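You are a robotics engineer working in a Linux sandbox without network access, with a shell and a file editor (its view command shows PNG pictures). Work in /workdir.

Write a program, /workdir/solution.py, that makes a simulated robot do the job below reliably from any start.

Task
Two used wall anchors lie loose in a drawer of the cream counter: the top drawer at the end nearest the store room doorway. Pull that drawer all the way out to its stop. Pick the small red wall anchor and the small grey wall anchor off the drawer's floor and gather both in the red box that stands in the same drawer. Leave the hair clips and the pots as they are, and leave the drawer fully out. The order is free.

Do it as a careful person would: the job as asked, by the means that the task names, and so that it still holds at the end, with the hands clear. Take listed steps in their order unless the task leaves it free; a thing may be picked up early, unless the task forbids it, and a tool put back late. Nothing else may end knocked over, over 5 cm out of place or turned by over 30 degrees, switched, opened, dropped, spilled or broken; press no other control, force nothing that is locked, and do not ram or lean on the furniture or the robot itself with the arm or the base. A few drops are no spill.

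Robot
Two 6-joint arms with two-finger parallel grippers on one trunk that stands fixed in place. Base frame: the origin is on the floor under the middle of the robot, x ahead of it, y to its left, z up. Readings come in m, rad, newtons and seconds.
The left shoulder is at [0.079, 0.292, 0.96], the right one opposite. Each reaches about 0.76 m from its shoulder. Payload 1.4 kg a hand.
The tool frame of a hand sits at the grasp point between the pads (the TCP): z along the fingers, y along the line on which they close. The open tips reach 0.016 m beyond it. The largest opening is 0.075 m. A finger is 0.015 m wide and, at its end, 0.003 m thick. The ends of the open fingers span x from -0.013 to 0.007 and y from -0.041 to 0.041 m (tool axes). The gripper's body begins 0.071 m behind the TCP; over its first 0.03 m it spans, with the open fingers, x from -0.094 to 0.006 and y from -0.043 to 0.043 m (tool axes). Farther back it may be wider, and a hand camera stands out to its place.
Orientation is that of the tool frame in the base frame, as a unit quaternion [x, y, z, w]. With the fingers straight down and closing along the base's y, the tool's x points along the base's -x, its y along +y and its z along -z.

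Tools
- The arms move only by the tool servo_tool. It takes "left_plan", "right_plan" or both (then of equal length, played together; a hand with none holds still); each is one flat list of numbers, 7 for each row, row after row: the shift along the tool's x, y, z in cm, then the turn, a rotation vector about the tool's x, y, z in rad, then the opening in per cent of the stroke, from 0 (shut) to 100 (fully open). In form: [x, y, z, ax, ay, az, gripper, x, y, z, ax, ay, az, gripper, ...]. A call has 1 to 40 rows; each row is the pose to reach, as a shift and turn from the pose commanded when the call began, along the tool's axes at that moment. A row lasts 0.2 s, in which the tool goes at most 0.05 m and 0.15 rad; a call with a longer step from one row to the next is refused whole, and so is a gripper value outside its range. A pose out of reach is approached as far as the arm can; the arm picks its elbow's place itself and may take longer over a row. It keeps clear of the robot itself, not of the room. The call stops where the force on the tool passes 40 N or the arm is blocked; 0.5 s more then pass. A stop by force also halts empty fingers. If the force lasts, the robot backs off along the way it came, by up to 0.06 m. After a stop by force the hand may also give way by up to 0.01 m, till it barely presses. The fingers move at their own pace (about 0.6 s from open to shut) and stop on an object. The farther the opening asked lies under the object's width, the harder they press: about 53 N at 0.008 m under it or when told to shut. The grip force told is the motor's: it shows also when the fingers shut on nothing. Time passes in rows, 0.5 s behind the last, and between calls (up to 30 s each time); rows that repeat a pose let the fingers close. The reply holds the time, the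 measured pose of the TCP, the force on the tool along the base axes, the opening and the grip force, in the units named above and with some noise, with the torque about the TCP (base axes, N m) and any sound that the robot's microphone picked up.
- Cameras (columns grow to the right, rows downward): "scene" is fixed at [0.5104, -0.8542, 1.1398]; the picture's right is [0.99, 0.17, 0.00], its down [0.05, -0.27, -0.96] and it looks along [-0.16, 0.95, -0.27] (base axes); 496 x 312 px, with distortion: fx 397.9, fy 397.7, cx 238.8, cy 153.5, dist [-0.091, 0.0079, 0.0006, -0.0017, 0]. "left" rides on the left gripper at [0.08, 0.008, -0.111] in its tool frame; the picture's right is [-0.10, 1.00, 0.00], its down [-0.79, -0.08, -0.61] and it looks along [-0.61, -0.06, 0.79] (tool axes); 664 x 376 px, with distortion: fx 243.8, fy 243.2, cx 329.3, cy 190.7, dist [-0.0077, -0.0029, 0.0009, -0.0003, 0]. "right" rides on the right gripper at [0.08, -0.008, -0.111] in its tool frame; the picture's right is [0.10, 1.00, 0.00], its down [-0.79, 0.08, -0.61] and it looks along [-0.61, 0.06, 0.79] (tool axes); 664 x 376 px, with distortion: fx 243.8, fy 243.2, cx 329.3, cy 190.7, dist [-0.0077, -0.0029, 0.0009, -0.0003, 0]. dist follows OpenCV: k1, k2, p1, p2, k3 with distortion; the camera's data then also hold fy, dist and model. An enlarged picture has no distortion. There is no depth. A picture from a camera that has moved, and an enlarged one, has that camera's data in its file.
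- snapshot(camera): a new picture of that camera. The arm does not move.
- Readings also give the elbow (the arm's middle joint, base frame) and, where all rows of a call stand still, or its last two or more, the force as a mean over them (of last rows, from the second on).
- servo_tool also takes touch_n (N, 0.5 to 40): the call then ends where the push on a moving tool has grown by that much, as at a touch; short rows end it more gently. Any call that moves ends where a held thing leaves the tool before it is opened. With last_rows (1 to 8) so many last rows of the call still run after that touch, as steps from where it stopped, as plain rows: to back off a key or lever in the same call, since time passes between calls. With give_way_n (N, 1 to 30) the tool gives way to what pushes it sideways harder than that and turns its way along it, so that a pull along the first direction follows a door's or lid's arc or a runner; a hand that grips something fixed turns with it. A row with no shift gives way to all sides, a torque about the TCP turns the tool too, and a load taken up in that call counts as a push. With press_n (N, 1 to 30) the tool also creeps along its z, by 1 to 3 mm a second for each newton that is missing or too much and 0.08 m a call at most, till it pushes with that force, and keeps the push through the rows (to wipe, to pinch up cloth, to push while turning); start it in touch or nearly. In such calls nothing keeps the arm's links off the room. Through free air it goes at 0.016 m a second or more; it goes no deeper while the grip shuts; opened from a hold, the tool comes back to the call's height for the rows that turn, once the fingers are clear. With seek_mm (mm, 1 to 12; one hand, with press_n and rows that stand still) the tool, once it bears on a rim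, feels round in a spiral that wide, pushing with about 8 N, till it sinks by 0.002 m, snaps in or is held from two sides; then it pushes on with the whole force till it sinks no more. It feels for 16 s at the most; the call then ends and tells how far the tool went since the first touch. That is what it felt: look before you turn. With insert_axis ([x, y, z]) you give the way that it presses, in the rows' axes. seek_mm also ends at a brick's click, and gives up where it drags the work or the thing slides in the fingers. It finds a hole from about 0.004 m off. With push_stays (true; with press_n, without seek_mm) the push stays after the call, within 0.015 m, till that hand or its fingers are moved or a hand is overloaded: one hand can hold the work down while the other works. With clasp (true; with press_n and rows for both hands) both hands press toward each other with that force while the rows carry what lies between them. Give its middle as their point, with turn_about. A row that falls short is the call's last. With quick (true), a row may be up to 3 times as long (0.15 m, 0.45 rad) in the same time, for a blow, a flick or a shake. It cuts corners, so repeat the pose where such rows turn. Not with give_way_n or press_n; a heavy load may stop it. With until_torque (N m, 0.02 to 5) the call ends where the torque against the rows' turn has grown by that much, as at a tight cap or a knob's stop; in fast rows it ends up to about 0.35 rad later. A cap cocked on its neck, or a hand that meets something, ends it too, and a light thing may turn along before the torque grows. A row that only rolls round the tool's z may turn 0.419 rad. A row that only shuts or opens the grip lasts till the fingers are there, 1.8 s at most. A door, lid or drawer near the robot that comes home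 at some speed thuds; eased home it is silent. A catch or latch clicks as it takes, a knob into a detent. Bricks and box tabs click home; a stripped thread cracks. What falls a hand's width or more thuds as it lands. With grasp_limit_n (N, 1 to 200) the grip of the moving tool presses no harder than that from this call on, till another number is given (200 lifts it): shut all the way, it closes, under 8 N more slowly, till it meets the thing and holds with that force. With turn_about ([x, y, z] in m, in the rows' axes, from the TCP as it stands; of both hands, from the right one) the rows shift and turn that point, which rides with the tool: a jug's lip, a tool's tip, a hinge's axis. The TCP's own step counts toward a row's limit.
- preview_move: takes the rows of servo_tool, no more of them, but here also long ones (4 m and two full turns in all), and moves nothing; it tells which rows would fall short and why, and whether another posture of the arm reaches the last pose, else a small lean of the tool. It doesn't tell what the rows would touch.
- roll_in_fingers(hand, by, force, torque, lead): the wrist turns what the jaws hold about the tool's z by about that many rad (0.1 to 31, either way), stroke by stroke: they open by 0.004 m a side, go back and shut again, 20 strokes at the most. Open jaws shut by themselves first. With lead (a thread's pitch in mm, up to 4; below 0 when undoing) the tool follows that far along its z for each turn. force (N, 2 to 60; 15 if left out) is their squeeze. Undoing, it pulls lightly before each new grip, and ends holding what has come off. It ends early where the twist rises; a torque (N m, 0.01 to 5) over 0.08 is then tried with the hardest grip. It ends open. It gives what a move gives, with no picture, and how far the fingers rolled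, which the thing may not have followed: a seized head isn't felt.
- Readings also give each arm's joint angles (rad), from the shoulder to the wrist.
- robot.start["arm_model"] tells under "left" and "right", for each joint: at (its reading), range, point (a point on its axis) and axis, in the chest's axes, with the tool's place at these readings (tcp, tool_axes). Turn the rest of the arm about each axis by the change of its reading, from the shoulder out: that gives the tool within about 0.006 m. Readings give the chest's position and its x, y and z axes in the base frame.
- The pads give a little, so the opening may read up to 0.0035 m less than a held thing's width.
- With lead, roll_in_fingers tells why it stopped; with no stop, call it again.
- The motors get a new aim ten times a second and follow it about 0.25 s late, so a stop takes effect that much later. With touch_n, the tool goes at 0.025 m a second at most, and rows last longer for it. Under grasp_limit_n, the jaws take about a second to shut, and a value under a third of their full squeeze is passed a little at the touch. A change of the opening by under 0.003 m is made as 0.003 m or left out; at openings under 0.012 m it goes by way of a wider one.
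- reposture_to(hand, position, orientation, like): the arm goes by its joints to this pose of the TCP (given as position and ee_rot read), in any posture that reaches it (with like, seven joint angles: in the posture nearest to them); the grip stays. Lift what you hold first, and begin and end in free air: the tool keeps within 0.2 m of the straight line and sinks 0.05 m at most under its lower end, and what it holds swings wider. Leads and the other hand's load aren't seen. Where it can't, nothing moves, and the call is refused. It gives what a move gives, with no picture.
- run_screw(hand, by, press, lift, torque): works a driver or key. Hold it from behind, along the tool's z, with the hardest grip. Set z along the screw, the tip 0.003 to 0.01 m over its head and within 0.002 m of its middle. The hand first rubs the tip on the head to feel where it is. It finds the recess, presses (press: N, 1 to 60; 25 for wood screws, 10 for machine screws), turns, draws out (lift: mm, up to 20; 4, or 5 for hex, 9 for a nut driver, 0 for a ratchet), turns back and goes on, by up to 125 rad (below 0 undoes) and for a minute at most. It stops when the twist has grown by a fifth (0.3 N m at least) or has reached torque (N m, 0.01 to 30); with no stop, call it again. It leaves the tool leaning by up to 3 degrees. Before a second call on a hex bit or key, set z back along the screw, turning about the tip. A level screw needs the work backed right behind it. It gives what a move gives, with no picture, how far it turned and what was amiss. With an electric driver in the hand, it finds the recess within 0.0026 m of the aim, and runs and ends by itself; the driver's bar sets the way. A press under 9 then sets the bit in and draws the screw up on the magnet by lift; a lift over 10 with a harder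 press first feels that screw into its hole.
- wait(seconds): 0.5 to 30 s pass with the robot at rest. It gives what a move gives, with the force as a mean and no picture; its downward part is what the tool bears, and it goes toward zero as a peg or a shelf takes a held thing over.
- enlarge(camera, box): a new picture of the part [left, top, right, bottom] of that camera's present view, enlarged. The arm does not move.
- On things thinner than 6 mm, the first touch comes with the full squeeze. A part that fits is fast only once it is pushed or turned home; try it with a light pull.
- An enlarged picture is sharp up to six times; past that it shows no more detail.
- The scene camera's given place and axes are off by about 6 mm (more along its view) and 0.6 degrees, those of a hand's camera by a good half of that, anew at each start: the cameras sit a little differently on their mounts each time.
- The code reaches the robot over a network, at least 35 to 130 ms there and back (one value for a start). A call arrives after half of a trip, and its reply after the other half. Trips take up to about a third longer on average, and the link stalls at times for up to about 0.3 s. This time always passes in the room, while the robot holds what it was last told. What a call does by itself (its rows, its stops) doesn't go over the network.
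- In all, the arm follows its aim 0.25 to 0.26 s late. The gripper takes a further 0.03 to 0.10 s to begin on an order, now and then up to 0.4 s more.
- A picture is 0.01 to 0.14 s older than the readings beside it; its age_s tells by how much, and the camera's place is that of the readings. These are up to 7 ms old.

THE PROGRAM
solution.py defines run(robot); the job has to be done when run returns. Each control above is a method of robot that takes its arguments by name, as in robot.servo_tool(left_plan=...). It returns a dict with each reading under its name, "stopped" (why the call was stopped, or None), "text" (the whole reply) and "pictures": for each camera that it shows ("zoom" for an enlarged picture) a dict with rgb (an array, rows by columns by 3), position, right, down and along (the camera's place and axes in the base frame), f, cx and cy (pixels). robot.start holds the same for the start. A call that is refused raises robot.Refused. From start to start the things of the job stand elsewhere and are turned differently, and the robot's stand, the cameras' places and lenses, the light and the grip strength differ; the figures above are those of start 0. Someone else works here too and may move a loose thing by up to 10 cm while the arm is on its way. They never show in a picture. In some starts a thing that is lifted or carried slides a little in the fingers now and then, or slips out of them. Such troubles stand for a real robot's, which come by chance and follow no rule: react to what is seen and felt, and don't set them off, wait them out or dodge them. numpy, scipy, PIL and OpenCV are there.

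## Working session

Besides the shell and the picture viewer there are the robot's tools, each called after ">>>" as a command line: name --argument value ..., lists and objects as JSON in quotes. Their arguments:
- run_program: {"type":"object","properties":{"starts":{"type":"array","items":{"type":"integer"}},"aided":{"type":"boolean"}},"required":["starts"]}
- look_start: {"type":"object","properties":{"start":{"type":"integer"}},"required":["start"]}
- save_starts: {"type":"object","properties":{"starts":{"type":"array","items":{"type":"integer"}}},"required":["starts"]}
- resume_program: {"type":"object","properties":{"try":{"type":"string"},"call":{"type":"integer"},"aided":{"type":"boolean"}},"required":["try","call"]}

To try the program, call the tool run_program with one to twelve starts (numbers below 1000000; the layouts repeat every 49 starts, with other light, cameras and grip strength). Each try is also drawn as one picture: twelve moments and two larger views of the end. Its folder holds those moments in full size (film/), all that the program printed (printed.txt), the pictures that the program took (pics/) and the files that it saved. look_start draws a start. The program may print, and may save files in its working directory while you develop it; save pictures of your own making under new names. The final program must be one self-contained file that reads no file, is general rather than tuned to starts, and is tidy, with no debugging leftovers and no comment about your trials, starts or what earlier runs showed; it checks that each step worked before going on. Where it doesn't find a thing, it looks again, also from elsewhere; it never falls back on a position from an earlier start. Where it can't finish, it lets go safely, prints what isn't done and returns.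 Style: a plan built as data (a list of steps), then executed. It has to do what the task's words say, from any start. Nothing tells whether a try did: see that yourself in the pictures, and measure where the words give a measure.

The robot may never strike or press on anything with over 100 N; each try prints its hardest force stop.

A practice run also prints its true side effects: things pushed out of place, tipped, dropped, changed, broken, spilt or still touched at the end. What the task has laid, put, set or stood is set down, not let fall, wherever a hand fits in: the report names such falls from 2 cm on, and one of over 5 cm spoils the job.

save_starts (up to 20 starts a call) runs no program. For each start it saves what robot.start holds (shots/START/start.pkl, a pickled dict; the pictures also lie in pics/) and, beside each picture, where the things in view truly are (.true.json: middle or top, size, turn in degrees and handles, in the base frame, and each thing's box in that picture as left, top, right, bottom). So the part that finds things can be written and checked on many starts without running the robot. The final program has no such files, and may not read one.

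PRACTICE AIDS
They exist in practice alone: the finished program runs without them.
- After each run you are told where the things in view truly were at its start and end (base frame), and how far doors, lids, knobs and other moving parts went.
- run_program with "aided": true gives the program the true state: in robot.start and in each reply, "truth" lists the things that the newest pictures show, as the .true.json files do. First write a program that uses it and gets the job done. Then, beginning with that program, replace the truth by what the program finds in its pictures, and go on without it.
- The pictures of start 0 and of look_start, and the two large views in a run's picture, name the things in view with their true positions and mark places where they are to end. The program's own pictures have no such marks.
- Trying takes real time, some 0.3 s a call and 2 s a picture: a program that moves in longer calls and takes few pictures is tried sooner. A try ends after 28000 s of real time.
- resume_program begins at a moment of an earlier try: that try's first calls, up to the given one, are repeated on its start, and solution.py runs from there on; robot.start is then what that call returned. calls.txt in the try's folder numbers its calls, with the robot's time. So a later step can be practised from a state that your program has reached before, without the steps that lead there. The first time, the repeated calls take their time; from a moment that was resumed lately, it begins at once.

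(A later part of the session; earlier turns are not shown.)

```bash
cd /workdir && cat src/a_model.py src/c_find.py
```

```text
"""Pull the top drawer of the cream counter out to its stop and gather its two wall anchors in its red box.

The arms' readings are off by several degrees, so each hand picture is fitted to the counter's edges; the fits
tell where the counter stands, how far the drawer is out and how each arm differs from its readings.
Unless said otherwise, poses are in the counter's frame: origin on the ground under the shut drawer's handle,
x into the counter, y to the left, z up.
"""
from collections import namedtuple
from contextlib import suppress
from itertools import product

import cv2
import numpy as np
from scipy.ndimage import gaussian_filter1d, map_coordinates
from scipy.optimize import least_squares
from scipy.spatial.transform import Rotation


class Trouble(Exception):
    """A step did not work."""


# ---------------------------------------------------------------------------------------------------- poses

UP = np.array([0.0, 0.0, 1.0])
inv = np.linalg.inv


def dot(a, b):
    return np.einsum("...i,...i", a, b)


def norm(v):
    return np.sqrt(dot(v, v))


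def unit(v):
    return v / norm(v)[..., None]


def grid(*axes):
    """Every combination of the given values, one a row."""
    return np.stack(np.meshgrid(*axes, indexing="ij"), -1).reshape(-1, len(axes))


def frame(position, axes):
    out = np.zeros(np.broadcast_shapes(np.shape(position)[:-1], np.shape(axes)[:-2]) + (4, 4))
    out[..., :3, :3], out[..., :3, 3], out[..., 3, 3] = axes, position, 1
    return out


def pose(position=(0, 0, 0), turn=(0, 0, 0)):
    return frame(position, Rotation.from_rotvec(np.array(turn, float)).as_matrix())


def nudge(step):
    """The pose of a shift and a rotation vector, six numbers."""
    return pose(step[..., :3], step[..., 3:6])


def between(a, b):
    """Shift and rotation vector from pose a to pose b, in the axes of a."""
    step = inv(a) @ b
    return np.concatenate([step[..., :3, 3], Rotation.from_matrix(step[..., :3, :3]).as_rotvec()], -1)


def carried(poses, points):
    return points @ np.swapaxes(poses[..., :3, :3], -1, -2) + poses[..., None, :3, 3]


def shifted(poses, by):
    return frame(poses[..., :3, 3] + by, poses[..., :3, :3])


def line(a, b, count=10):
    """Poses on the straight way from a to b."""
    return a @ nudge(np.linspace(0, 1, count)[:, None] * between(a, b))


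def hand_axes(angles):
    """Fingers down, then (degrees) turned about the vertical, leant toward their backs and toward the tool's y."""
    return Rotation.from_euler("ZYX", np.multiply(angles, [1, -1, 1]), degrees=True).as_matrix() * [-1, 1, -1]


def heading(angle):
    return np.stack([np.cos(angle), np.sin(angle), np.zeros_like(angle)], -1)


# ------------------------------------------------------------------------------------------------- the robot

SIDE = {"left": 1, "right": -1}
STROKE = 0.075
SHOULDER_OUT, UPPER_ARM, FOREARM, WRIST, ELBOW_BEND = 0.02, 0.264, 0.2522, 0.0739, 0.2403
TOOL_LENGTH, TOOL_OFFSET = 0.1666, 0.0435
JOINT_LOW = np.array([-2.58, -1.535, 0.5, -1.535, 0.035, -2.059])
JOINT_HIGH = np.array([3.0, 2.059, 3.054, 1.535, 3.106, 2.059])
BEAM = np.array([[-0.1, -0.46, 0.82], [0.16, 0.46, 0.875]])
TIP = 0.016
FINGER_Z = [-0.067, -0.055, -0.04, -0.02, -0.01, 0.0, 0.008, TIP]
FINGER_BACK = [-0.094, -0.094, -0.062, -0.04, -0.03, -0.02, -0.012, -0.004]
FINGER_THICK = [0.027, 0.024, 0.018, 0.01, 0.0065, 0.0046, 0.0033, 0.003]
FINGER_FRONT = 0.007


def arm_base(hand):
    return np.array([0.06, 0.3 * SIDE[hand], 0.96])


def arm_chain(hand, q):
    """For joint angles q: the tool's pose, the elbow, the first wrist joint, the second one and its axis."""
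    q1, q2, q3, q4, q5, q6 = (q[..., k, None] for k in range(6))
    side = SIDE[hand]
    out = heading(-side * q1[..., 0])
    across = np.cross(UP, out)

    def link(pitch):
        return out * np.sin(pitch) + UP * np.cos(pitch)

    elbow = arm_base(hand) + SHOULDER_OUT * out + UPPER_ARM * link(q2)
    knuckle = elbow + FOREARM * link(q2 + q3 - ELBOW_BEND)
    along = link(q2 + q3 + q4)
    wrist, axis = knuckle + WRIST * along, np.cross(across, along)
    z = along * np.sin(q5) - side * across * np.cos(q5)
    x = axis * np.cos(q6) - side * np.cross(z, axis) * np.sin(q6)
    tool = frame(wrist + TOOL_LENGTH * z + TOOL_OFFSET * x, np.stack([x, np.cross(z, x), z], -1))
    return tool, elbow, knuckle, wrist, axis


def arm_joints(hand, tool, least_bend=0):
    """Joint angles for tool poses; beyond the arm's reach the elbow comes out stretched, which is out of range."""
    side, x, z = SIDE[hand], tool[..., :3, 0], tool[..., :3, 2]
    wrist = tool[..., :3, 3] - TOOL_LENGTH * z - TOOL_OFFSET * x - arm_base(hand)
    swing = np.arctan2(wrist[..., 1], wrist[..., 0])
    out = heading(swing)
    across = np.cross(UP, out)
    pitch = np.arctan2(dot(z, out), z[..., 2]) % (2 * np.pi)
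    along = out * np.sin(pitch)[..., None] + UP * np.cos(pitch)[..., None]
    knuckle, axis = wrist - WRIST * along, np.cross(across, along)
    far, high = dot(knuckle, out) - SHOULDER_OUT, knuckle[..., 2]
    stretch = (far**2 + high**2 - UPPER_ARM**2 - FOREARM**2) / (2 * UPPER_ARM * FOREARM)
    bend = np.arccos(np.clip(stretch, -1, np.cos(least_bend)))
    q2 = np.arctan2(far, high) - np.arctan2(FOREARM * np.sin(bend), UPPER_ARM + FOREARM * np.cos(bend))
    q3 = bend + ELBOW_BEND
    q5 = np.arccos(np.clip(-side * dot(z, across), -1, 1))
    q6 = -side * np.arctan2(dot(np.cross(axis, x), z), dot(axis, x))
    return np.stack([-side * swing, q2, q3, pitch - q2 - q3, q5, q6], -1)


def within_reach(hand, poses):
    """The poses, drawn in where they would stretch the elbow so far that the arm no longer follows well."""
    return arm_chain(hand, arm_joints(hand, poses, least_bend=0.2))[0]


def joint_room(q):
    """How far the joint nearest to an end of its range is from it."""
    return np.minimum(q - JOINT_LOW, JOINT_HIGH - q).min(-1)


def finger_points(opening, side):
    """Points on the edges of one finger, in the tool's frame."""
    z = np.r_[np.arange(TIP, -0.04, -0.005), -0.047, -0.055, -0.067]
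    back, outer = np.interp(z, FINGER_Z, FINGER_BACK), opening / 2 + np.interp(z, FINGER_Z, FINGER_THICK)
    front, inner = np.full_like(z, FINGER_FRONT), np.full_like(z, opening / 2)
    edges = (front, inner), (front, outer), ((front + back) / 2, outer), (back, outer), (back, inner)
    return np.concatenate([np.c_[x, side * y, z] for x, y in edges])


def finger_tips(opening):
    half = opening / 2 + FINGER_THICK[-1]
    return grid([FINGER_BACK[-1], FINGER_FRONT], [-half, half], [TIP])


def body_points(opening):
    half = max(0.043, opening / 2 + 0.025)
    return grid(np.linspace(-0.094, 0.006, 7), np.linspace(-half, half, 6), [-0.067, -0.09])


def arm_balls(hand, q, opening):
    """Centres and radii of balls that stand for the hand and forearm, at each row of joint angles."""
    tool, elbow, knuckle, wrist, axis = arm_chain(hand, q)
    rigid = [(np.r_[finger_points(opening, 1), finger_points(opening, -1)], 0.0), (body_points(opening), 0.002),
             (grid([-TOOL_OFFSET], [0], np.linspace(-0.11, -0.19, 5)), 0.031), ([[-0.08, 0, -0.105]], 0.017),
             (grid(np.linspace(0, 0.07, 6), [0.008 * SIDE[hand]], [-0.126]), 0.008),
             ([[0.086, 0.008 * SIDE[hand], -0.125]], 0.02)]
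    parts = [(carried(tool, np.array(points)), radius) for points, radius in rigid]
    along = unit(wrist - knuckle)
    rim = [wrist - 0.082 * axis + 0.025 * (np.cos(a) * along + np.sin(a) * np.cross(axis, along))
           for a in np.arange(8) * np.pi / 4]
    parts += [(np.stack(rim, -2), 0.014), ((wrist - 0.05 * axis)[..., None, :], 0.038),
              (np.linspace(knuckle, elbow, 6, axis=-2), 0.042)]
    return np.concatenate([p for p, _ in parts], -2), np.concatenate([np.full(p.shape[-2], r) for p, r in parts])


# ---------------------------------------------------------------------------------------------- the furniture

FACE, HALF_FRONT, NEXT_DOOR = 0.0334, 0.2494, 0.751
GAPS_Z, PLINTH_Z = (0.665, 0.477, 0.2896), 0.1
HANDLE_Z, HANDLE_PITCH, HANDLE_HALF, HANDLE_RADIUS = 0.771, 0.1895, 0.0646, 0.0057
TOP_FRONT, TOP_END, TOP_UNDER, TOP_Z, RAIL_UNDER = 0.0166, -0.259, 0.8526, 0.8784, 0.8336
PANEL_BACK, PANEL_LOW, PANEL_TOP = 0.0516, 0.67, 0.847
INNER_FRONT, INNER_BACK, INNER_SIDE, OUTER_SIDE, WALL_TOP, FLOOR = 0.0611, 0.511, 0.2125, 0.2227, 0.7954, 0.696
TRAVEL = 0.39


def furniture(out):
    """Solid blocks (low corner, high corner) of the counter with its drawer `out` metres out."""
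    drawer = np.array([[[FACE, -HALF_FRONT, PANEL_LOW], [PANEL_BACK, HALF_FRONT, PANEL_TOP]],
                       [[FACE, -OUTER_SIDE, PANEL_LOW], [INNER_FRONT, OUTER_SIDE, WALL_TOP]],
                       [[FACE, -OUTER_SIDE, PANEL_LOW], [INNER_BACK, -INNER_SIDE, WALL_TOP]],
                       [[FACE, INNER_SIDE, PANEL_LOW], [INNER_BACK, OUTER_SIDE, WALL_TOP]],
                       [[FACE, -OUTER_SIDE, PANEL_LOW], [INNER_BACK, OUTER_SIDE, FLOOR]]]) - [out, 0, 0]
    return np.r_[[[[TOP_FRONT, TOP_END, TOP_UNDER], [0.65, 2, TOP_Z]],
                  [[PANEL_BACK, -HALF_FRONT, RAIL_UNDER], [0.11, HALF_FRONT, TOP_Z]]], drawer]


def surroundings(out):
    """Blocks to keep out of besides: the handle, the carcass, the doorway's wall and what stands on the worktop."""
    return np.array([[[-out - HANDLE_RADIUS, -HANDLE_HALF, HANDLE_Z - HANDLE_RADIUS],
                      [FACE - out, HANDLE_HALF, HANDLE_Z + HANDLE_RADIUS]],
                     [[FACE, OUTER_SIDE, 0], [1, 2, TOP_Z]], [[FACE, -1, 0], [1, -OUTER_SIDE, TOP_Z]],
                     [[FACE, -1, RAIL_UNDER], [1, 2, TOP_Z]], [[-0.02, -1, 0], [1, -0.29, 2]],
                     [[0.07, -1, TOP_Z], [1, 2, 0.96]], [[0.16, -1, TOP_Z], [1, 2, 1.15]]])


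def block_distance(points, blocks):
    """Signed distance from points to the nearest of the blocks."""
    columns, nearest = points.reshape(-1, 3).T.astype(np.float32, order="C"), np.inf
    for low, high in blocks[..., None].astype(np.float32):
        over = np.maximum(low - columns, columns - high)
        nearest = np.minimum(nearest, np.sqrt((np.maximum(over, 0) ** 2).sum(0)) + np.minimum(over.max(0), 0))
    return nearest.reshape(points.shape[:-1])


def hidden(eye, points, blocks):
    """Whether a block stands between the eye and each point."""
    ray = points - eye + 1e-9
    eyes, rays = (np.broadcast_to(v, ray.shape).reshape(-1, 3).T.astype(np.float32, order="C") for v in (eye, ray))
    covered = False
    for low, high in blocks[..., None].astype(np.float32):
        a, b = (low + 0.0015 - eyes) / rays, (high - 0.0015 - eyes) / rays
        enter, leave = np.minimum(a, b).max(0), np.maximum(a, b).min(0)
        covered |= (enter < leave) & (enter < 1) & (leave > 0)
    return covered.reshape(ray.shape[:-1])


def counter_edges(out, shut):
    """The counter's straight edges: how each looks, and its two ends."""
    edges = [("wood" if shut else "step", (TOP_FRONT, TOP_END, TOP_UNDER), (TOP_FRONT, OUTER_SIDE, TOP_UNDER)),
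             ("wood", (TOP_FRONT, OUTER_SIDE, TOP_UNDER), (TOP_FRONT, 1.2, TOP_UNDER)),
             ("step", (TOP_FRONT, TOP_END, TOP_Z), (TOP_FRONT, 1.2, TOP_Z)),
             ("step", (TOP_FRONT, TOP_END, TOP_Z), (0.5, TOP_END, TOP_Z)),
             ("gap", (FACE, HALF_FRONT + 0.001, PLINTH_Z), (FACE, HALF_FRONT + 0.001, 0.82 if shut else 0.65)),
             ("gap", (FACE, NEXT_DOOR, PLINTH_Z), (FACE, NEXT_DOOR, 0.65))]
    for z in HANDLE_Z - HANDLE_PITCH * np.arange(4 if shut else 1):
        edges.append(("bar", (-out, 0.012 - HANDLE_HALF, z), (-out, HANDLE_HALF - 0.012, z)))
        edges += [("bar", (0.012 - out, y, z), (FACE - 0.003 - out, y, z)) for y in (HANDLE_HALF, -HANDLE_HALF)]
    if shut:
        edges += [("gap", (FACE, -HALF_FRONT, z), (FACE, HALF_FRONT, z)) for z in GAPS_Z]
        edges += [("step", (FACE, -HALF_FRONT, PLINTH_Z), (FACE, 1.2, PLINTH_Z)),
                  ("step", (FACE, 0.001 - HALF_FRONT, PLINTH_Z), (FACE, 0.001 - HALF_FRONT, 0.82))]
    else:
        crosswise = [("step", FACE, HALF_FRONT, PANEL_TOP),
                     ("step", PANEL_BACK, HALF_FRONT, PANEL_TOP),
                     ("step", INNER_FRONT, INNER_SIDE, WALL_TOP),
                     ("soft", INNER_FRONT, INNER_SIDE, FLOOR),
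                     ("step", INNER_BACK, INNER_SIDE, WALL_TOP + 0.0034),
                     ("soft", INNER_BACK, INNER_SIDE, FLOOR + 0.003)]
        edges += [(kind, (x - out, -half, z), (x - out, half, z)) for kind, x, half, z in crosswise]
        edges.append(("step", (PANEL_BACK, -INNER_SIDE, RAIL_UNDER), (PANEL_BACK, INNER_SIDE, RAIL_UNDER)))
        lengthwise = [("step", FACE, PANEL_BACK - out, HALF_FRONT, PANEL_TOP),
                      ("step", INNER_FRONT, FACE, INNER_SIDE, WALL_TOP),
                      ("step", INNER_FRONT, FACE, OUTER_SIDE, WALL_TOP),
                      ("soft", INNER_FRONT, FACE, INNER_SIDE, FLOOR)]
        edges += [(kind, (near - out, side * y, z), (far, side * y, z))
                  for side in (1, -1) for kind, near, far, y, z in lengthwise]
    return [np.array(column) for column in zip(*edges)]


# ---------------------------------------------------------------------------------------- what lies in the drawer
# These places are in the drawer's frame, which is the counter's moved out with the drawer.

ANCHOR_LENGTH, ANCHOR_RADIUS = 0.038, 0.0043
BOX_HALF, BOX_CORNER, BOX_RIM, BOX_FLOOR = np.array([0.05, 0.04]), 0.011, FLOOR + 0.045, FLOOR + 0.003
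POT_RADIUS, POT_RING, POT_TOP = 0.036, 0.0295, FLOOR + 0.04
CELL = 0.001
MAP_X, MAP_Y = np.arange(0.02, 0.55, CELL), np.arange(-0.24, 0.24, CELL)
MAP = grid(MAP_X, MAP_Y).reshape(len(MAP_X), len(MAP_Y), 2)
INSIDE = np.clip(MAP, [INNER_FRONT + 0.004, 0.004 - INNER_SIDE], [INNER_BACK - 0.004, INNER_SIDE - 0.004])
LYING = FLOOR + ANCHOR_RADIUS
COLOURS = "red", "grey"

Anchor = namedtuple("Anchor", "centre angle sightings")
Patch = namedtuple("Patch", "centre angle length misfit whole")


def cells(places):
    """The map's column and row of places."""
    return ((places[..., :2] - MAP[0, 0]) / CELL)[..., ::-1]


def at_height(places, z):
    return np.concatenate([places, np.full_like(places[..., :1], z)], -1)


def cast(eye, points, z):
    """Where the rays from the eye through points are at this height."""
    return eye + (points - eye) * (z - eye[..., 2:]) / (points[..., 2:] - eye[..., 2:])


def grown(mask, radius):
    disc = cv2.getStructuringElement(cv2.MORPH_ELLIPSE, (2 * radius + 1,) * 2)
    return cv2.dilate(mask.astype(np.uint8), disc) > 0


def filled(places):
    """The map's cells within the convex hull of places."""
    mask = np.zeros(MAP.shape[:2], np.uint8)
    cv2.fillConvexPoly(mask, cv2.convexHull((16 * cells(places)).round().astype(np.int32)), 1, shift=4)
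    return mask > 0


def wall_gap(places):
    """How far inside the drawer's walls places are."""
    x, y = places[..., 0], places[..., 1]
    return np.min([x - INNER_FRONT, INNER_BACK - x, INNER_SIDE - np.abs(y)], 0)


def box_frame(box):
    return pose((box[0], box[1], 0), (0, 0, box[2]))


def box_outline(box):
    """Points round the box's rim and round its foot."""
    corners = np.repeat([[1, 1], [-1, 1], [-1, -1], [1, -1]], 3, 0) * (BOX_HALF - BOX_CORNER)
    rim = corners + BOX_CORNER * heading(np.pi / 4 * (2 * np.arange(4)[:, None] + np.arange(3)).ravel())[:, :2]
    return carried(box_frame(box), np.r_[at_height(rim, BOX_RIM), at_height(rim, FLOOR)])


def same_place(box, other):
    return norm(box[:2] - other[:2]) < 0.007 and abs(np.sin(box[2] - other[2])) < 0.1


def pot_outline(pot):
    rim = pot + POT_RADIUS * heading(np.arange(16) * np.pi / 8)[:, :2]
    return np.r_[at_height(rim, POT_TOP), at_height(rim, FLOOR)]


def anchor_points(anchor):
    along = np.linspace(-1, 1, 7)[:, None] * (ANCHOR_LENGTH / 2 - ANCHOR_RADIUS)
    return at_height(anchor.centre, LYING) + along * heading(anchor.angle)


def around(anchor, radius):
    """The map's cells that are so near to the anchor's axis."""
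    return norm(MAP[:, :, None] - anchor_points(anchor)[:, :2]).min(-1) < radius


def lies_as(anchor, other):
    return norm(anchor.centre - other.centre) < 0.007 and abs(np.sin(anchor.angle - other.angle)) < 0.2


def into_wall(anchor):
    """The shift by which an anchor was seen sunk into a wall, where it cannot lie."""
    reach = np.abs(anchor_points(anchor)[0, :2] - anchor.centre) + ANCHOR_RADIUS
    return anchor.centre - np.clip(anchor.centre, [INNER_FRONT, -INNER_SIDE] + reach, [INNER_BACK, INNER_SIDE] - reach)


class DrawerMap:
    """A view redrawn as from straight above, true to scale at one height; `odd` is how it differs from the wood."""

    def __init__(self, view, height):
        self.eye, self.height, self.out = view.pose[:3, 3] + [view.out, 0, 0], height, view.out
        pixels = view.pixels(at_height(MAP - [view.out, 0], height))
        behind = hidden(self.eye, at_height(INSIDE, height), furniture(view.out) + [view.out, 0, 0])
        self.seen = view.in_sight(pixels) & ~behind
        self.tones = cv2.GaussianBlur(sample(view.tones, pixels), (0, 0), 0.8)
        hue = np.abs(self.tones[..., 2] - 0.12) < 0.2
        self.wood = np.median(self.tones[self.seen & hue], 0) if (self.seen & hue).any() else np.zeros(3)
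        woody = self.seen & (np.abs(self.tones[..., 2] - self.wood[2]) < 0.22)
        rough = np.where(woody[..., None], self.tones - self.wood, 0)
        smooth = cv2.medianBlur(np.clip(128 + rough * [50, 200, 200], 0, 255).astype(np.uint8), 41)
        self.odd = self.tones - self.wood - (smooth - 128.0) / [50, 200, 200]
        light, warm, ruddy = np.moveaxis(self.odd, -1, 0)
        self.red = self.seen & (ruddy > 0.3) & (ruddy > 0.65 * warm)
        self.bare = (np.abs(ruddy) < 0.14) & (-0.11 < warm) & (warm < 0.35)
        self.strange = (np.abs(ruddy) > 0.2) | (warm < -0.15) | (light < -0.8)

    def silhouette(self, outline):
        return filled(cast(self.eye, outline, self.height))

    def find_box(self, known):
        """The place and turn of the box whose silhouette covers the large red patch, if the view leaves no doubt;
        else the known box, unless it is seen to be gone."""
        if known is not None:
            shown = self.silhouette(box_outline(known)) & self.seen
            known = None if shown.sum() > 1500 and self.red[shown].mean() < 0.55 else known
        patch = grown(~grown(~self.red, 8), 11) & self.red & (self.odd[..., 2] > 0.5)
        if patch.sum() < 1500:
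            return known
        hull, border = self.silhouette(at_height(MAP[patch], self.height)), grown(~self.seen, 4)
        side, top = (np.where(hull | border, self.red, np.clip(self.odd[..., 2] / least * 3 - 3, -1, 1))
                     for least in (0.2, 0.5))

        def merit(box):
            outline = box_outline(box)
            moved = 1 if known is None else norm(np.r_[box[:2] - known[:2], 0.05 * np.sin(box[2] - known[2])])
            in_wall = max(-0.004 - wall_gap(outline).min(), 0)
            whole, mouth = self.silhouette(outline), self.silhouette(outline[:12])
            return top[mouth].sum() + side[whole & ~mouth].sum() + 400 * np.exp(-(moved / 0.02) ** 2) - 2e5 * in_wall

        def climb(box, sizes):
            best = merit(box)
            for size in sizes:
                steps = size * np.r_[np.eye(3), -np.eye(3)] * [1, 1, 20]
                while True:
                    merits = [merit(box + step) for step in steps]
                    if max(merits) <= best:
                        break
                    box, best = box + steps[np.argmax(merits)], max(merits)
            return box

        middle = MAP[patch].mean(0)
        middle -= (self.eye[:2] - middle) * (BOX_RIM - FLOOR) / 2 / (self.eye[2] - self.height)
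        starts = [np.r_[middle, turn] for turn in np.arange(6) * np.pi / 6] + ([] if known is None else [known])
        fits = [climb(start, (0.008, 0.004, 0.002)) for start in starts]
        box = climb(max(fits, key=merit), (0.001, 0.0005))
        rivals = [*fits, *(box + grid(*[[-0.0071, 0, 0.0071]] * 2, [-0.15, 0, 0.15]))]
        lead = merit(box) - max(merit(rival) for rival in rivals if not same_place(rival, box))
        self.debug3 = box, lead, merit(box), (self.silhouette(box_outline(box)) & self.seen).sum(), None if known is None else merit(box) - merit(known)  # DEV
        if lead > 150 and merit(box) > 0.65 * (self.silhouette(box_outline(box)) & self.seen).sum():
            return box
        moved = known is None or (norm(box[:2] - known[:2]) > 0.015 and merit(box) > merit(known) + 600)
        return None if moved else known

    def find_pots(self, known):
        """The middles of the black lids with their white rings; a known one stays unless it is seen to be gone."""
        span = np.arange(-45, 46) * CELL
        radius, seen = np.hypot(*np.meshgrid(span, span)), self.seen[..., None].astype(np.float32)

        def round_about(inner, outer):
            ring = (inner <= radius) & (radius < outer)
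            sums = cv2.filter2D(np.dstack([self.tones[..., :2] * seen, seen]), -1, ring / ring.sum(),
                                borderType=cv2.BORDER_CONSTANT)
            return np.moveaxis(sums[..., :2] / np.maximum(sums[..., 2:], 0.01), -1, 0), sums[..., 2]

        (white, _), shown = round_about(POT_RING - 0.001, POT_RING + 0.001)
        black = np.maximum(*(round_about(POT_RING + by - 0.001, POT_RING + by + 0.001)[0][0] for by in (-0.004, 0.004)))
        neutral = self.wood[1] - round_about(0, POT_RING)[0][1]
        pots = [pot for pot in known if lookup((shown < 0.7) | grown(neutral > 0.1, 8), cells(pot))]
        likely = (white - black > 0.25) & (neutral > 0.15) & (shown > 0.5) & (wall_gap(MAP) > POT_RADIUS - 0.008)
        merit = (white - black + neutral) * shown * likely
        while merit.max() > 0.2:
            best = np.unravel_index(merit.argmax(), merit.shape)
            self.debug2.append((merit[best], (white - black)[best], neutral[best], shown[best]))  # DEV
            merit[norm(MAP - MAP[best]) < 1.7 * POT_RADIUS] = 0
            pots = [other for other in pots if norm(other - MAP[best]) > 1.5 * POT_RADIUS] + [MAP[best]]
        return pots

    def strength(self, colour):
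        """How much each place looks like an anchor of this colour; nothing where it does not."""
        _, warm, ruddy = np.moveaxis(self.odd, -1, 0)
        if colour == "red":
            return ruddy * (self.red & (warm > 0.35 * ruddy))
        return -warm * (warm < -0.11) * ~grown(self.seen & ((ruddy > 0.2) | (ruddy < -0.28)), 2)

    def patches(self, colour, free, solid):
        """The patches of this colour on the floor that is free to see, with how ill each fits an anchor. One with a
        hidden end is placed by its other end; it counts as whole only if something solid leaves no room for a clip."""
        strength = self.strength(colour) * free
        count, labels, stats, _ = cv2.connectedComponentsWithStats((strength > 0).astype(np.uint8))
        patches = []
        for k in 1 + np.flatnonzero(stats[1:, cv2.CC_STAT_AREA] > 120):
            patch = labels == k
            patch &= strength > 0.4 * np.percentile(strength[patch], 90)
            axes = np.linalg.eigh(np.cov(MAP[patch].T))[1][:, ::-1]
            along, across = (MAP[patch] @ axes).T
            ends = np.percentile(along, [0.5, 99.5])
            length, width = np.ptp(ends) + CELL, 3.7 * across.std()
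            centre = axes @ [ends.mean(), across.mean()]
            slant = np.abs((centre - self.eye[:2]) @ axes) / (self.eye[2] - LYING)

            def strips(lengthwise, crosswise):
                return np.array([cells(centre + side * grid(lengthwise, crosswise) @ axes.T) for side in (1, -1)])

            beyond = strips(length / 2 + np.arange(0.004, 0.0075, CELL), [-CELL, 0, CELL])
            beside = strips(np.linspace(-0.3, 0.3, 7) * length, [width / 2 + 0.003])
            tone = np.median(self.odd[patch], 0)
            taper = abs(np.log((along > ends.mean()).sum() / max((along < ends.mean()).sum(), 1) + 1e-6))
            veiled, short, whole = (1 - lookup(free, beyond).mean(1)) / 0.3, ANCHOR_LENGTH + 0.002 - length, True
            ragged = np.maximum(veiled, (1 - lookup(self.bare, beyond).mean(1)) / 0.6)
            if veiled.max() >= 1:
                onward = axes[:, 0] * (1, -1)[veiled.argmax()]
                centre, short, ragged[veiled.argmax()] = centre + onward * short / 2, min(short, short / 2), 0
                whole = lookup(solid, cells(centre + np.outer(np.arange(0.016, 0.03, CELL), onward))).any()
            misfit = max(abs(short) / 0.008, abs(width - 2 * ANCHOR_RADIUS * np.hypot(1, slant[1])) / 0.004,
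                         (1 - patch.sum() * CELL**2 / (length * width)) / 0.4, taper / 0.45, ragged.max(),
                         (1 - lookup(self.bare & free, beside).mean(1).max()) / 0.35,
                         norm(slant) / 2.2, abs(tone[0] + tone[1] + 0.54) / 0.45 if colour == "grey" else 0)
            self.debug.append((colour, centre, length, width, misfit, tone, slant, taper, patch.sum() * CELL**2 / (length * width), lookup(free, beyond).mean(1), lookup(self.bare, beyond).mean(1), lookup(self.bare & free, beside).mean(1)))  # DEV
            if wall_gap(centre) > -0.002 and centre[0] < self.out + 0.08:
                patches.append(Patch(centre, np.arctan2(axes[1, 0], axes[0, 0]), length, misfit, whole))
        return sorted(patches, key=lambda patch: patch.misfit)

    def find_anchor(self, colour, patches, free, known):
        """The anchor of this colour; the known one stays unless it is seen again, or seen to be gone or a clip."""
        if known is not None:
            near = [patch for patch in patches if norm(patch.centre - known.centre) < 0.018]
            points = cells(anchor_points(known))
            shown = lookup(~grown(~free, 3), points)
            gone = shown.sum() >= 4 and not lookup(grown(self.strength(colour) > 0, 4), points)[shown].any()
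            if near and near[0].misfit < 1:
                return Anchor(*near[0][:2], known.sightings + 1)
            if not gone and not any(0.052 < patch.length < 0.062 for patch in near):
                return known
        return next((Anchor(*patch[:2], 1) for patch in patches if patch.whole and patch.misfit < 1), None)


class Contents:
    """What the pictures have shown in the drawer so far."""

    def __init__(self):
        self.box, self.pots, self.anchors, self.boxed = None, [], dict.fromkeys(COLOURS), {}
        self.clutter = np.zeros(MAP.shape[:2], bool)
        self.unseen = np.ones(MAP.shape[:2], bool)

    def update(self, view):
        floor = DrawerMap(view, LYING)
        view.floor, floor.debug, floor.debug2 = floor, [], []  # DEV
        if floor.eye[2] > WALL_TOP:
            tops = DrawerMap(view, POT_TOP)
            tops.debug2 = floor.debug2  # DEV
            self.box, self.pots = tops.find_box(self.box), tops.find_pots(self.pots)
        tall = grown(~grown(~floor.red, 11), 12)
        for outline in self.outlines():
            tall |= grown(floor.silhouette(outline), 2)
        free = floor.seen & ~tall
        floor.free = free  # DEV
        self.clutter[free] = floor.strange[free]
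        self.unseen &= grown(~free, 12)
        for colour in COLOURS:
            patches = floor.patches(colour, free, self.footprints())
            self.anchors[colour] = floor.find_anchor(colour, patches, free, self.anchors[colour])
            for patch in patches:
                if patch.misfit < 1 and not patch.whole:
                    self.unseen |= around(patch, 0.015)

    def outlines(self):
        return [pot_outline(pot) for pot in self.pots] + ([] if self.box is None else [box_outline(self.box)])

    def footprints(self):
        return np.any([np.zeros(MAP.shape[:2], bool), *map(filled, self.outlines())], 0)

    def blocks(self):
        """Blocks that stand for the box and the pots where it matters what they hide."""
        inset = np.array([0.006, 0.006, 0])
        return np.reshape([[outline.min(0) + inset, outline.max(0) - inset] for outline in self.outlines()], (-1, 2, 3))

    def distance(self, spare=None):
        """A function that tells how far points are from the things in the drawer, but for the anchor to spare."""
        low = self.clutter & (wall_gap(MAP) > 0.004)
        low = grown(~grown(~low, 1), 1)
        if spare is not None:
            low &= ~around(spare, 0.011)
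        if self.box is not None:
            low &= norm(MAP - self.box[:2]) > BOX_HALF[0]
        apart = cv2.distanceTransform((~low).astype(np.uint8), cv2.DIST_L2, 3) * CELL

        def measure(points):
            def upright(beside, top):
                above = points[..., 2] - top
                return np.hypot(np.maximum(beside, 0), np.maximum(above, 0)) + np.minimum(np.maximum(beside, above), 0)

            gaps = [upright(lookup(apart, cells(points)) + 0.001, LYING + ANCHOR_RADIUS) + 0.001]
            gaps += [upright(norm(points[..., :2] - pot) - POT_RADIUS, POT_TOP) for pot in self.pots]
            if self.box is not None:
                over = np.abs(carried(inv(box_frame(self.box)), points)[..., :2]) - BOX_HALF + BOX_CORNER
                outside = norm(np.maximum(over, 0)) + np.minimum(over.max(-1), 0) - BOX_CORNER
                gaps.append(upright(np.abs(outside + 0.002) - 0.002, BOX_RIM))
            return np.min(gaps, 0)

        return measure
```

```bash
cd /workdir && cat src/d_move.py; cat tools/dev.py; cat tools/x1.py; ls runs | tail -20
```

```text
# ------------------------------------------------------------------------------------------- moving and looking

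NOTHING = np.zeros((0, 3))


class Hands:
    """Moves the hands to true poses, round what is known to be in the way, and takes their pictures."""

    def __init__(self, robot):
        self.robot, self.estimate, self.contents = robot, Estimate(), Contents()
        self.reply = robot.wait(seconds=0.5)
        self.aim = {hand: self.reading(hand) for hand in SIDE}
        self.opening = {hand: STROKE for hand in SIDE}
        self.load = dict.fromkeys(SIDE, NOTHING)
        self.told_mount, self.last_view, self.parked = {}, {}, set()

    def reading(self, hand):
        return frame(self.reply[hand + "_position"], Rotation.from_quat(self.reply[hand + "_ee_rot"]).as_matrix())

    def width(self, hand):
        return self.reply[hand + "_grip_width"]

    def tool(self, hand):
        """Where the hand truly is."""
        return self.estimate.tool(hand, arm_joints(hand, self.reading(hand)))

    def aimed(self, hand):
        """Where the hand would truly be if it had reached its command."""
        return self.estimate.tool(hand, arm_joints(hand, self.aim[hand]))

    def picture(self, hand):
        """Takes a picture and fits it to the counter; tells whether its pose can be trusted."""
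        view = self.last_view[hand] = View(hand, self.robot.snapshot(camera=hand)["pictures"][hand])
        if hand not in self.told_mount:
            self.told_mount[hand] = inv(self.reading(hand)) @ view.told
            self.estimate.mount[hand] = fit_mount(view, self.told_mount[hand], self.width(hand))
        view.mask_hand(self.estimate.mount[hand], self.width(hand))
        q = arm_joints(hand, view.told @ inv(self.told_mount[hand]))
        if self.estimate.take(view, q, self.contents.blocks()):
            return True
        return view.fit.expected < 50 and self.estimate.doubt(hand) < 0.005

    def look(self, hand):
        """Learns from a picture, or from a second one if the arm may still have swayed; tells whether it could."""
        if not self.picture(hand):
            self.reply = self.robot.wait(seconds=1.5)
            if not self.picture(hand):
                return False
        view = self.last_view[hand]
        if view.out > 0.15 and view.pose[2, 3] > BOX_RIM + 0.02:
            self.contents.update(view)
        return True

    def play(self, hand, legs, speed=0.15, opening=None, **options):
        """Runs the joint paths one after the other, easing in and out; tells why the robot stopped, if it did."""
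        self.opening[hand] = self.opening[hand] if opening is None else opening
        self.parked.discard(hand)
        poses = []
        for leg in legs:
            tools = arm_chain(hand, leg)[0]
            steps = between(tools[:-1], tools[1:])
            rows = np.r_[0, np.cumsum(np.maximum(norm(steps[:, :3]) / (0.2 * speed), norm(steps[:, 3:]) / 0.11) + 1e-6)]
            marks = rows[-1] * np.sin(np.linspace(0, np.pi / 2, int(1.4 * rows[-1]) + 6)[1:]) ** 2
            poses += list(arm_chain(hand, np.transpose([np.interp(marks, rows, joint) for joint in leg.T]))[0])
            poses.append(poses[-1])
        for first in range(0, len(poses), 40):
            batch = within_reach(hand, np.array(poses[first:first + 40]))
            rows = np.c_[between(self.aim[hand], batch) * [100, 100, 100, 1, 1, 1],
                         np.full(len(batch), 100 * self.opening[hand] / STROKE)]
            self.reply = self.robot.servo_tool(**{hand + "_plan": rows.ravel().tolist()}, **options)
            if self.reply["stopped"] or norm(between(batch[-1], self.reading(hand))[:3]) > 0.04:
                self.estimate.doubt_drawer(0.02)
            if self.reply["stopped"]:
                way = np.concatenate([line(a, b) for a, b in zip([self.aim[hand], *batch], batch)])
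                self.aim[hand] = way[norm(between(way, self.reading(hand)) * [1, 1, 1, 0.2, 0.2, 0.2]).argmin()]
                return self.reply["stopped"]
            self.aim[hand] = batch[-1]
        return None

    def slide(self, hand, *goals, **options):
        """Goes straight from pose to pose."""
        way = (self.aimed(hand),) + goals
        return self.play(hand, [self.estimate.joints(hand, line(a, b))[0] for a, b in zip(way, way[1:])], **options)

    def grip(self, hand, opening, **options):
        self.slide(hand, self.aimed(hand), opening=opening, **options)
        return self.width(hand)

    def settle(self, hand, goal, tolerance, speed=0.06, **options):
        """Goes straight to a pose and then makes up for the arm's friction and sag."""
        lead, stops = np.zeros(3), 0
        for _ in range(3):
            stopped = self.slide(hand, shifted(goal, lead), speed=speed, **options)
            stops += bool(stopped)
            miss = goal[:3, 3] - self.tool(hand)[:3, 3]
            if norm(miss) < tolerance or stops > 1:
                break
            lead = lead if stopped else np.clip(lead + 0.85 * miss, -0.015, 0.015)
        if norm(miss) > (tolerance if stops > 1 else 0.018):
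            raise Trouble(f"something holds up the {hand} hand")

    def back_off(self, hand, *shifts):
        """Leaves a contact by these shifts; in free air the command and the hand are then taken to agree again."""
        here = self.tool(hand)
        self.slide(hand, *[shifted(here, by) for by in np.cumsum(shifts, 0)], speed=0.1)
        if self.astray(hand):
            self.aim[hand] = self.reading(hand)

    def astray(self, hand):
        miss = between(self.aim[hand], self.reading(hand))
        return norm(miss[:3]) > 0.015 or norm(miss[3:]) > 0.035

    def clearance(self, hand, q, opening, blocks, things=None):
        """The least gap to the blocks, the robot's own beam and the things in the drawer, at each row of joints."""
        estimate = self.estimate
        true = q + estimate.state[estimate.OFFSETS[hand]]
        centres, radii = arm_balls(hand, true, opening)
        tool = arm_chain(hand, true)[0]
        centres = np.concatenate([centres, carried(tool, self.load[hand])], -2)
        margins = 0.025 * norm(centres - tool[..., None, :3, 3])
        radii = np.r_[radii, np.full(len(self.load[hand]), ANCHOR_RADIUS)] + margins
        places = carried(estimate.arm_frame(hand), centres)
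        gaps = np.minimum(block_distance(places, blocks), block_distance(centres, BEAM[None]) - 0.008)
        if things is not None:
            gaps = np.minimum(gaps, things(places + [estimate.out, 0, 0]))
        return (gaps - radii).min(-1)

    def blocks(self, floor=True):
        solid = furniture(self.estimate.out)
        return np.r_[surroundings(self.estimate.out), solid if floor else solid[:-1]]

    def route(self, hand, goal, opening):
        """The shortest clear way: draw back from here, swing by the joints, and go straight in at the goal."""
        blocks, things = self.blocks(), self.contents.distance()

        def escapes(end):
            ways = [np.zeros(3)] + [length * way for length in (0.03, 0.07, 0.12, 0.18, 0.25) for way in (
                UP, -end[:3, 2], unit(UP + [-1, 0, 0]), unit(UP + [0.5, 0, 0]))]
            for way in ways:
                q, room = self.estimate.joints(hand, line(end, shifted(end, way), 8))
                if room.min() >= min(0.03, room[0] - 0.005):
                    yield q, norm(way), self.clearance(hand, q, opening, blocks, things)

        leaving, arriving = list(escapes(self.aimed(hand))), list(escapes(goal))
        wanted = min(0.02, leaving[0][2][0] - 0.002, arriving[0][2][0] - 0.002)
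        best, best_gap = None, min(wanted, 0.004) - 1e-6
        pairs = sorted(product(leaving, arriving), key=lambda pair: pair[0][1] + pair[1][1])
        for (out, up, out_gaps), (into, down, in_gaps) in pairs:
            gap = min(out_gaps.min(), in_gaps.min())
            if gap > best_gap:
                swing = np.linspace(out[-1], into[-1], 8 + int(20 * np.abs(out[-1] - into[-1]).max()))
                gaps = self.clearance(hand, swing, opening, blocks, things)
                far = np.minimum(np.arange(len(swing)) + 30 * up, np.arange(len(swing))[::-1] + 30 * down)
                gap = min(gap, (gaps - np.minimum(0.003 * far, max(0, 0.012 - wanted))).min())
                if gap > best_gap:
                    best, best_gap = [out] * int(up > 0) + [swing] + [into[::-1]] * int(down > 0), gap
                    if gap >= wanted:
                        break
        if best is None:
            raise Trouble(f"no clear way for the {hand} hand")
        return best

    def travel(self, hand, goal, opening=None, speed=0.17):
        opening = self.opening[hand] if opening is None else opening
        for _ in range(3):
            legs = self.route(hand, goal, max(opening, self.width(hand)))
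            stopped = self.play(hand, legs, speed, opening)
            if stopped:
                raise Trouble(f"the {hand} hand was stopped: {stopped}")
            if not self.astray(hand):
                return
            self.aim[hand] = self.reading(hand)
        raise Trouble(f"the {hand} hand does not reach its goal")

    def is_above(self, hand, goal, height, beside, turned):
        tool = self.tool(hand)
        miss = tool[:3, 3] - goal[:3, 3]
        return miss[2] < height + 0.015 and norm(miss[:2]) < beside and norm(between(goal, tool)[3:]) < turned

    def park(self, hand):
        """Puts the hand beside its shoulder, clear of the counter and of the other arm's work."""
        if hand not in self.parked:
            tries = grid([0.2, 0.26, 0.14], [0.42, 0.36, 0.5])
            goals = self.estimate.robot_frame() @ frame(
                np.c_[tries * [1, SIDE[hand]], np.full(len(tries), 1.03)], hand_axes([20 * SIDE[hand], 5, 0]))
            q, room = self.estimate.joints(hand, goals)
            gaps = np.minimum(self.clearance(hand, q, STROKE, self.blocks()), 0.05)
            self.travel(hand, goals[(gaps - (room < 0.05)).argmax()], speed=0.2)
            self.parked.add(hand)

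    def use(self, hand):
        self.park("left" if hand == "right" else "right")

    def strain(self, hand, poses):
        """A cost that grows as a joint nears an end of its range."""
        room = self.estimate.joints(hand, poses)[1]
        return np.where(room < 0.04, np.inf, 30 * np.maximum(0.2 - room, 0) ** 2)

    def cheapest(self, hand, ways, cost, gaps, wanted, least, limit=np.inf):
        """The index and cost of the best way, each being a row of poses; `gaps` tells how clear joint angles are."""
        cost = cost + self.strain(hand, ways).max(1)
        order, best = np.argsort(cost), (None, limit)
        for batch in np.array_split(order, 1 + len(order) // 200):
            total = cost[batch]
            for stage in range(ways.shape[1]):
                batch, total = batch[total < best[1]], total[total < best[1]]
                if len(batch):
                    gap = gaps(self.estimate.joints(hand, ways[batch, stage])[0])
                    penalty = np.where(gap < least, np.inf, 3 * np.maximum(1 - gap / wanted, 0) ** 2)
                    total = np.maximum(total, cost[batch] + penalty)
            if total.min(initial=np.inf) < best[1]:
                best = batch[total.argmin()], total.min()
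        return best

    def swing_cost(self, hand, poses):
        """Favours the hand at work, and poses near the one that it has."""
        turn = np.abs(self.estimate.joints(hand, poses)[0] - arm_joints(hand, self.aim[hand])).max(-1)
        return 0.15 * np.minimum(turn, 0.3) / 0.3 + 0.05 * turn + 0.2 * (hand in self.parked)




# ======== dev tail
import pickle as _pk, time as _tm, traceback as _tb
np.set_printoptions(precision=1, suppress=True, linewidth=220)
_print = print
def print(*a):
    with open('log.txt', 'a') as f: _print(*a, file=f)
    if str(a[0]).startswith(('TROUBLE', 'Not done', 'Traceback')): _print(*[str(x)[-600:] for x in a])
def _slim(rep):
    return {k: v for k, v in rep.items() if k != 'arm_model'}
class _Log:
    def __init__(s, robot):
        s.r = robot; s.start = robot.start; s.Refused = robot.Refused; s.n = 0; s.save('start', {}, robot.start)
    def save(s, name, kw, rep):
        _pk.dump((name, kw, _slim(rep)), open(f'call{s.n:03d}.pkl', 'wb')); s.n += 1
        if 'truth' in rep: s.truth = rep['truth']
    def __getattr__(s, name):
        def f(**kw):
            rep = getattr(s.r, name)(**kw); s.save(name, kw, rep); return rep
        return f
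def _wrap(cls, name, after):
    o = getattr(cls, name)
    def f(self, *a, **k):
        t = _tm.process_time(); r = o(self, *a, **k); after(self, r, _tm.process_time() - t, *a, **k); return r
    setattr(cls, name, f)
def _who():
    return '<'.join(f.name for f in _tb.extract_stack()[::-1] if f.name in Job.__dict__ or f.name in('settle','travel','back_off','grip','park'))
def _play(j, r, t, hand, legs, *a, **k):
    T = j.tool(hand); A = j.aimed(hand)
    print(f"#{j.robot.n-1} t{j.reply['clock']:.0f} {hand[0]} {_who()} legs{len(legs)} at", (T[:3, 3] + [j.estimate.out, 0, 0]) * 1000, 'lag', (T - A)[:3, 3] * 1000, '%.1fd' % np.degrees(norm(between(T, A)[3:])),
          'F', np.array(j.reply[hand + '_ft_force']), 'w %.1f' % (1000 * j.width(hand)), r or '', [k for k in j.reply if 'reach' in k or 'meet' in k or 'sound' in k or 'heard' in k] or '')
def _truth(j):
    out = []
    D = [t for t in j.robot.start.get('truth', []) if 'far right top drawer' in t['name']]
    if not D: return ''
    a = -np.array(D[0]['axis']); a /= norm(a); A = np.array([a, np.cross(UP, a), UP]).T; o = np.array(D[0]['handles'][0]) * [1, 1, 0]
    d = [t['now'] for t in j.robot.truth if 'far right top drawer' in t['name']]
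    d = d[0] if d else j.estimate.out
    for t in j.robot.truth:
        if 'anchor' in t['name'] or 'spent' in t['name']:
            X = A.T @ (np.array(t['centre']) - o) + [d, 0, 0]
            out.append('%s(%.0f %.0f %.0f y%.0f)' % (t['name'][0], *(X * 1000), (t['yaw'] - np.degrees(np.arctan2(a[1], a[0]))) % 180))
    return 'TRUE out %.1f ' % (d * 1000) + ' '.join(out)
def _look(j, r, t, hand):
    v = j.last_view[hand]; c = j.contents; f = v.fit
    print(f"#{j.robot.n-1} LOOK {hand[0]} {r} {f.found}/{f.expected} chi{f.surprise:.0f} step", f.step[:3] * 1000, np.degrees(f.step[3:6]), 'out %.1f' % (1000 * j.estimate.out), 
          '' if c.box is None else 'box(%.0f %.0f y%.0f)' % (c.box[0] * 1000, c.box[1] * 1000, np.degrees(c.box[2]) % 180),
          *['%s(%.0f %.0f y%.0f n%d)' % (k, *(a.centre * 1000), np.degrees(a.angle) % 180, a.sightings) for k, a in c.anchors.items() if a], 'pots', np.ravel(c.pots) * 1000, _truth(j), '%.1fs' % t)
    _pk.dump(dict(hand=hand, pose=v.pose, out=v.out, mount=j.estimate.mount[hand], w=j.width(hand), fitted=r), open(f'look{j.robot.n-1:03d}.pkl', 'wb'))
_wrap(Hands, 'play', _play); _wrap(Hands, 'look', _look)
_wrap(Job, 'plan_grasp', lambda j, r, t, *a: r and print('  GRASP', r.hand, 'yaw,lean,roll', j.note[:3], 'off', j.note[3:] * 1000, 'open', r.pinch.opening, 'cost %.2f' % r.cost, '' if r.sweep is None else r.sweep * 1000, 'z %.1f' % (r.pose[2, 3] * 1000), '%.1fs' % t))
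_wrap(Job, 'plan_release', lambda j, r, t: print('  RELEASE', j.note[:2] * 1000, j.note[2:], 'z %.1f' % (r[2, 3] * 1000), '%.1fs' % t))
_run = run
def run(robot):
    try: _run(_Log(robot))
    except Exception: print(_tb.format_exc())
import numpy as np
def show(robot, tag):
    t = robot.snapshot(camera="left")["truth"]
    print(tag, [(t_["name"][:1], np.round(np.array(t_["centre"]) * 1000).astype(int).tolist(), t_["yaw"]) for t_ in t if ("clip" in t_["name"] and t_["centre"][0] > 0.46) or ("anchor" in t_["name"] and t_["centre"][1] > -0.1)])
def hold(robot, w, n=6, **k):
    r = robot.servo_tool(left_plan=[0, 0, 0, 0, 0, 0, 100 * w / 75] * n, **k); return "w%.1f f%.1f t%.1f" % (r["left_grip_width"] * 1000, r["left_grasp_force"], r["clock"])
def run(robot):
    show(robot, "down")
    show(robot, hold(robot, 14.6))
    show(robot, hold(robot, 0, grasp_limit_n=25))
    robot.servo_tool(left_plan=sum([[0, 0, -z, 0, 0, 0, 0] for z in (0.3, 1, 2, 3, 4, 5, 5)], []))
    show(robot, "up")
024_start105
024_start111
024_start114
024_start148
024_start160
024_start209
024_start50
024_start99
025_start3002
025_start3006
025_start3011
025_start3016
025_start3020
025_start3024
025_start3028
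025_start3031
025_start3035
025_start3041
026_start3016
027_start3016
```

```bash
cd /workdir && sed -n 28,50p runs/025_start3016/log.txt | cut -c1-260; sed -n 34,46p runs/025_start3016/calls.txt | cut -c1-200; cat runs/026_start3016/printed.txt runs/027_start3016/printed.txt | cut -c1-300
```

```text
#30 LOOK l True 235/275 chi3 step [-0.   1.4  0.2] [ 0.1 -0.1 -0. ] out 388.3 box(134 -87 y122) red(283 -26 y157 n2) grey(297 -192 y123 n2) pots [ 405.  -10.  405. -110.] TRUE out 390.0 w(284 -27 700 y158) w(296 -191 700 y122) 2.7s
  GRASP left yaw,lean,roll [180.  15.   0.] off [5.] open 0.028 cost 0.43  z 713.3 1.3s
#31 t100 l travel<close_in<line_up<take<gather legs1 at [288.5 -25.8 849.5] lag [3.9 0.9 6.2] 1.0d F [-2.9  3.5 -0.3] w 28.0  
#32 LOOK l True 204/210 chi6 step [ 2.7 -1.9  1.8] [0.  0.6 0.1] out 388.6 box(134 -87 y122) red(286 -27 y157 n3) grey(299 -192 y122 n3) pots [ 407.  -10.  405. -110.] TRUE out 390.0 w(284 -27 700 y158) s(137 -89 719 y120) w(296 -191 700 y122) 2.8s
#33 t106 l travel<close_in<line_up<take<gather legs1 at [290.  -26.2 777.9] lag [2.8 1.1 6.7] 0.9d F [-0.4  0.3  0.3] w 28.0  
#34 LOOK l True 123/149 chi6 step [ 0.5  0.8 -2.5] [0.2 0.3 0.1] out 388.4 box(134 -87 y122) red(283 -25 y158 n4) grey(296 -191 y122 n4) pots [ 407.  -10.  405. -110.] TRUE out 390.0 w(284 -27 700 y158) s(137 -89 719 y120) w(296 -191 700 y122) 2.6s
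#35 t110 l settle<close_in<line_up<take<gather legs1 at [286.9 -24.4 772.1] lag [2.4 1.  0.8] 0.6d F [ 3.4 -2.3  1.1] w 28.0  
#36 t113 l settle<close_in<line_up<take<gather legs1 at [286.5 -24.8 735.5] lag [2.  0.6 7.3] 0.6d F [-6.   3.9  1.4] w 28.0  
#37 t115 l settle<close_in<line_up<take<gather legs1 at [286.3 -26.1 729.9] lag [ 3.6 -0.2  7.8] 0.7d F [-1.8  2.5  1.7] w 28.0  
#38 LOOK l True 91/103 chi1 step [0.1 0.2 0.6] [-0.2  0.   0. ] out 388.4 box(134 -87 y122) red(284 -26 y158 n5) grey(298 -193 y122 n5) pots [ 407.  -10.  405. -110.] TRUE out 390.0 w(284 -27 700 y158) s(137 -89 719 y120) w(296 -191 700 y122) 2.1s
#39 t119 l touch_down<take<gather legs1 at [286.4 -26.8 714.9] lag [ 4.5 -0.5 14.4] 0.9d F [-0.4  0.8  3.8] w 28.2  
#40 t121 l grip<take<gather legs1 at [287.2 -26.6 714.8] lag [ 5.3 -0.3 14.4] 0.9d F [-1.   2.8  4.4] w 15.0  
#41 t123 l grip<take<gather legs1 at [288.  -26.6 714.8] lag [ 6.  -0.3 14.3] 1.1d F [0.8 0.3 3.9] w 7.7  
TROUBLE injected box move [57.5 14.6]
  RELEASE [12.  0.] [-60.   20.    0.    2.    0.5] z 721.0 0.7s
#42 t127 l carry_to_box<gather legs1 at [284.9 -24.2 773.1] lag [-0.6  2.4 -8.1] 0.7d F [ 2.5 -1.1 -1.2] w 7.7  
#43 t130 l travel<carry_to_box<gather legs1 at [186.9 -62.  776.6] lag [ 0.7  2.3 -6.4] 1.3d F [ 3.9 -4.3 -1.4] w 7.7  
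#44 LOOK l True 104/153 chi3 step [ 2.1 -0.2 -1.2] [ 0.2 -0.1  0.4] out 388.5 box(139 -84 y120) grey(298 -193 y122 n5) pots [ 412.   -9.  411. -111.] TRUE out 390.0 w(185 -59 761 y123) s(137 -89 719 y120) 3.4s
  RELEASE [12.  0.] [-75.   20.    0.    2.    0.4] z 721.0 0.5s
#45 t137 l travel<carry_to_box<gather legs1 at [134.7 -75.7 777.3] lag [ 1.3  1.1 -5.6] 1.0d F [ 3.1 -2.5 -0.7] w 7.7  
#46 LOOK l True 118/169 chi3 step [-0.7 -0.2 -0.3] [0.1 0.1 0.3] out 388.4 box(137 -86 y119) grey(299 -191 y124 n6) pots [ 412.   -9.  411. -110.] TRUE out 390.0 w(133 -74 762 y106) s(137 -89 719 y120) w(296 -191 700 y122) 2.8s
#47 t142 l settle<lower<gather legs1 at [134.2 -77.7 775.3] lag [2.5 0.6 0.3] 0.4d F [ 1.2 -2.4  0.5] w 7.7  
#48 t144 l settle<lower<gather legs1 at [135.1 -80.3 744.5] lag [ 3.4 -2.   7.6] 0.8d F [ 1.6 -0.2  1.8] w 7.7  
34 105.8 s snapshot
35 110.2 s servo_tool
36 113.2 s servo_tool
37 114.9 s servo_tool
38 115.0 s snapshot
39 119.1 s servo_tool
40 121.1 s servo_tool
41 123.3 s servo_tool
42 127.0 s servo_tool
43 130.5 s servo_tool
44 130.5 s snapshot
45 137.1 s servo_tool
46 137.1 s snapshot
down [('w', [489, -27, 700], 158.0), ('h', [475, 13, 699], -90.0), ('h', [475, 88, 699], -88.0)]
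w15.0 f0.3 t121.2 [('w', [489, -27, 700], 158.0), ('h', [475, 13, 699], -90.0), ('h', [475, 88, 699], -88.0)]
w7.7 f40.7 t123.4 [('w', [490, -26, 700], 157.0), ('h', [487, 34, 699], -61.0), ('h', [472, 130, 699], -87.0)]
up [('w', [470, -13, 726], 157.0), ('h', [487, 34, 699], -61.0), ('h', [472, 130, 699], -87.0)]
down [('w', [489, -27, 700], 158.0), ('h', [475, 13, 699], -90.0), ('h', [475, 88, 699], -88.0)]
w15.0 f0.3 t121.2 [('w', [489, -27, 700], 158.0), ('h', [475, 13, 699], -90.0), ('h', [475, 88, 699], -88.0)]
w8.2 f9.2 t124.6 [('w', [489, -26, 700], 157.0), ('h', [479, 33, 699], -85.0), ('h', [473, 135, 699], -69.0)]
w7.8 f25.4 t126.4 [('w', [489, -26, 701], 157.0), ('h', [479, 33, 699], -85.0), ('h', [473, 135, 699], -69.0)]
up [('w', [472, -15, 728], 157.0), ('h', [479, 33, 699], -85.0), ('h', [473, 135, 699], -69.0)]
```

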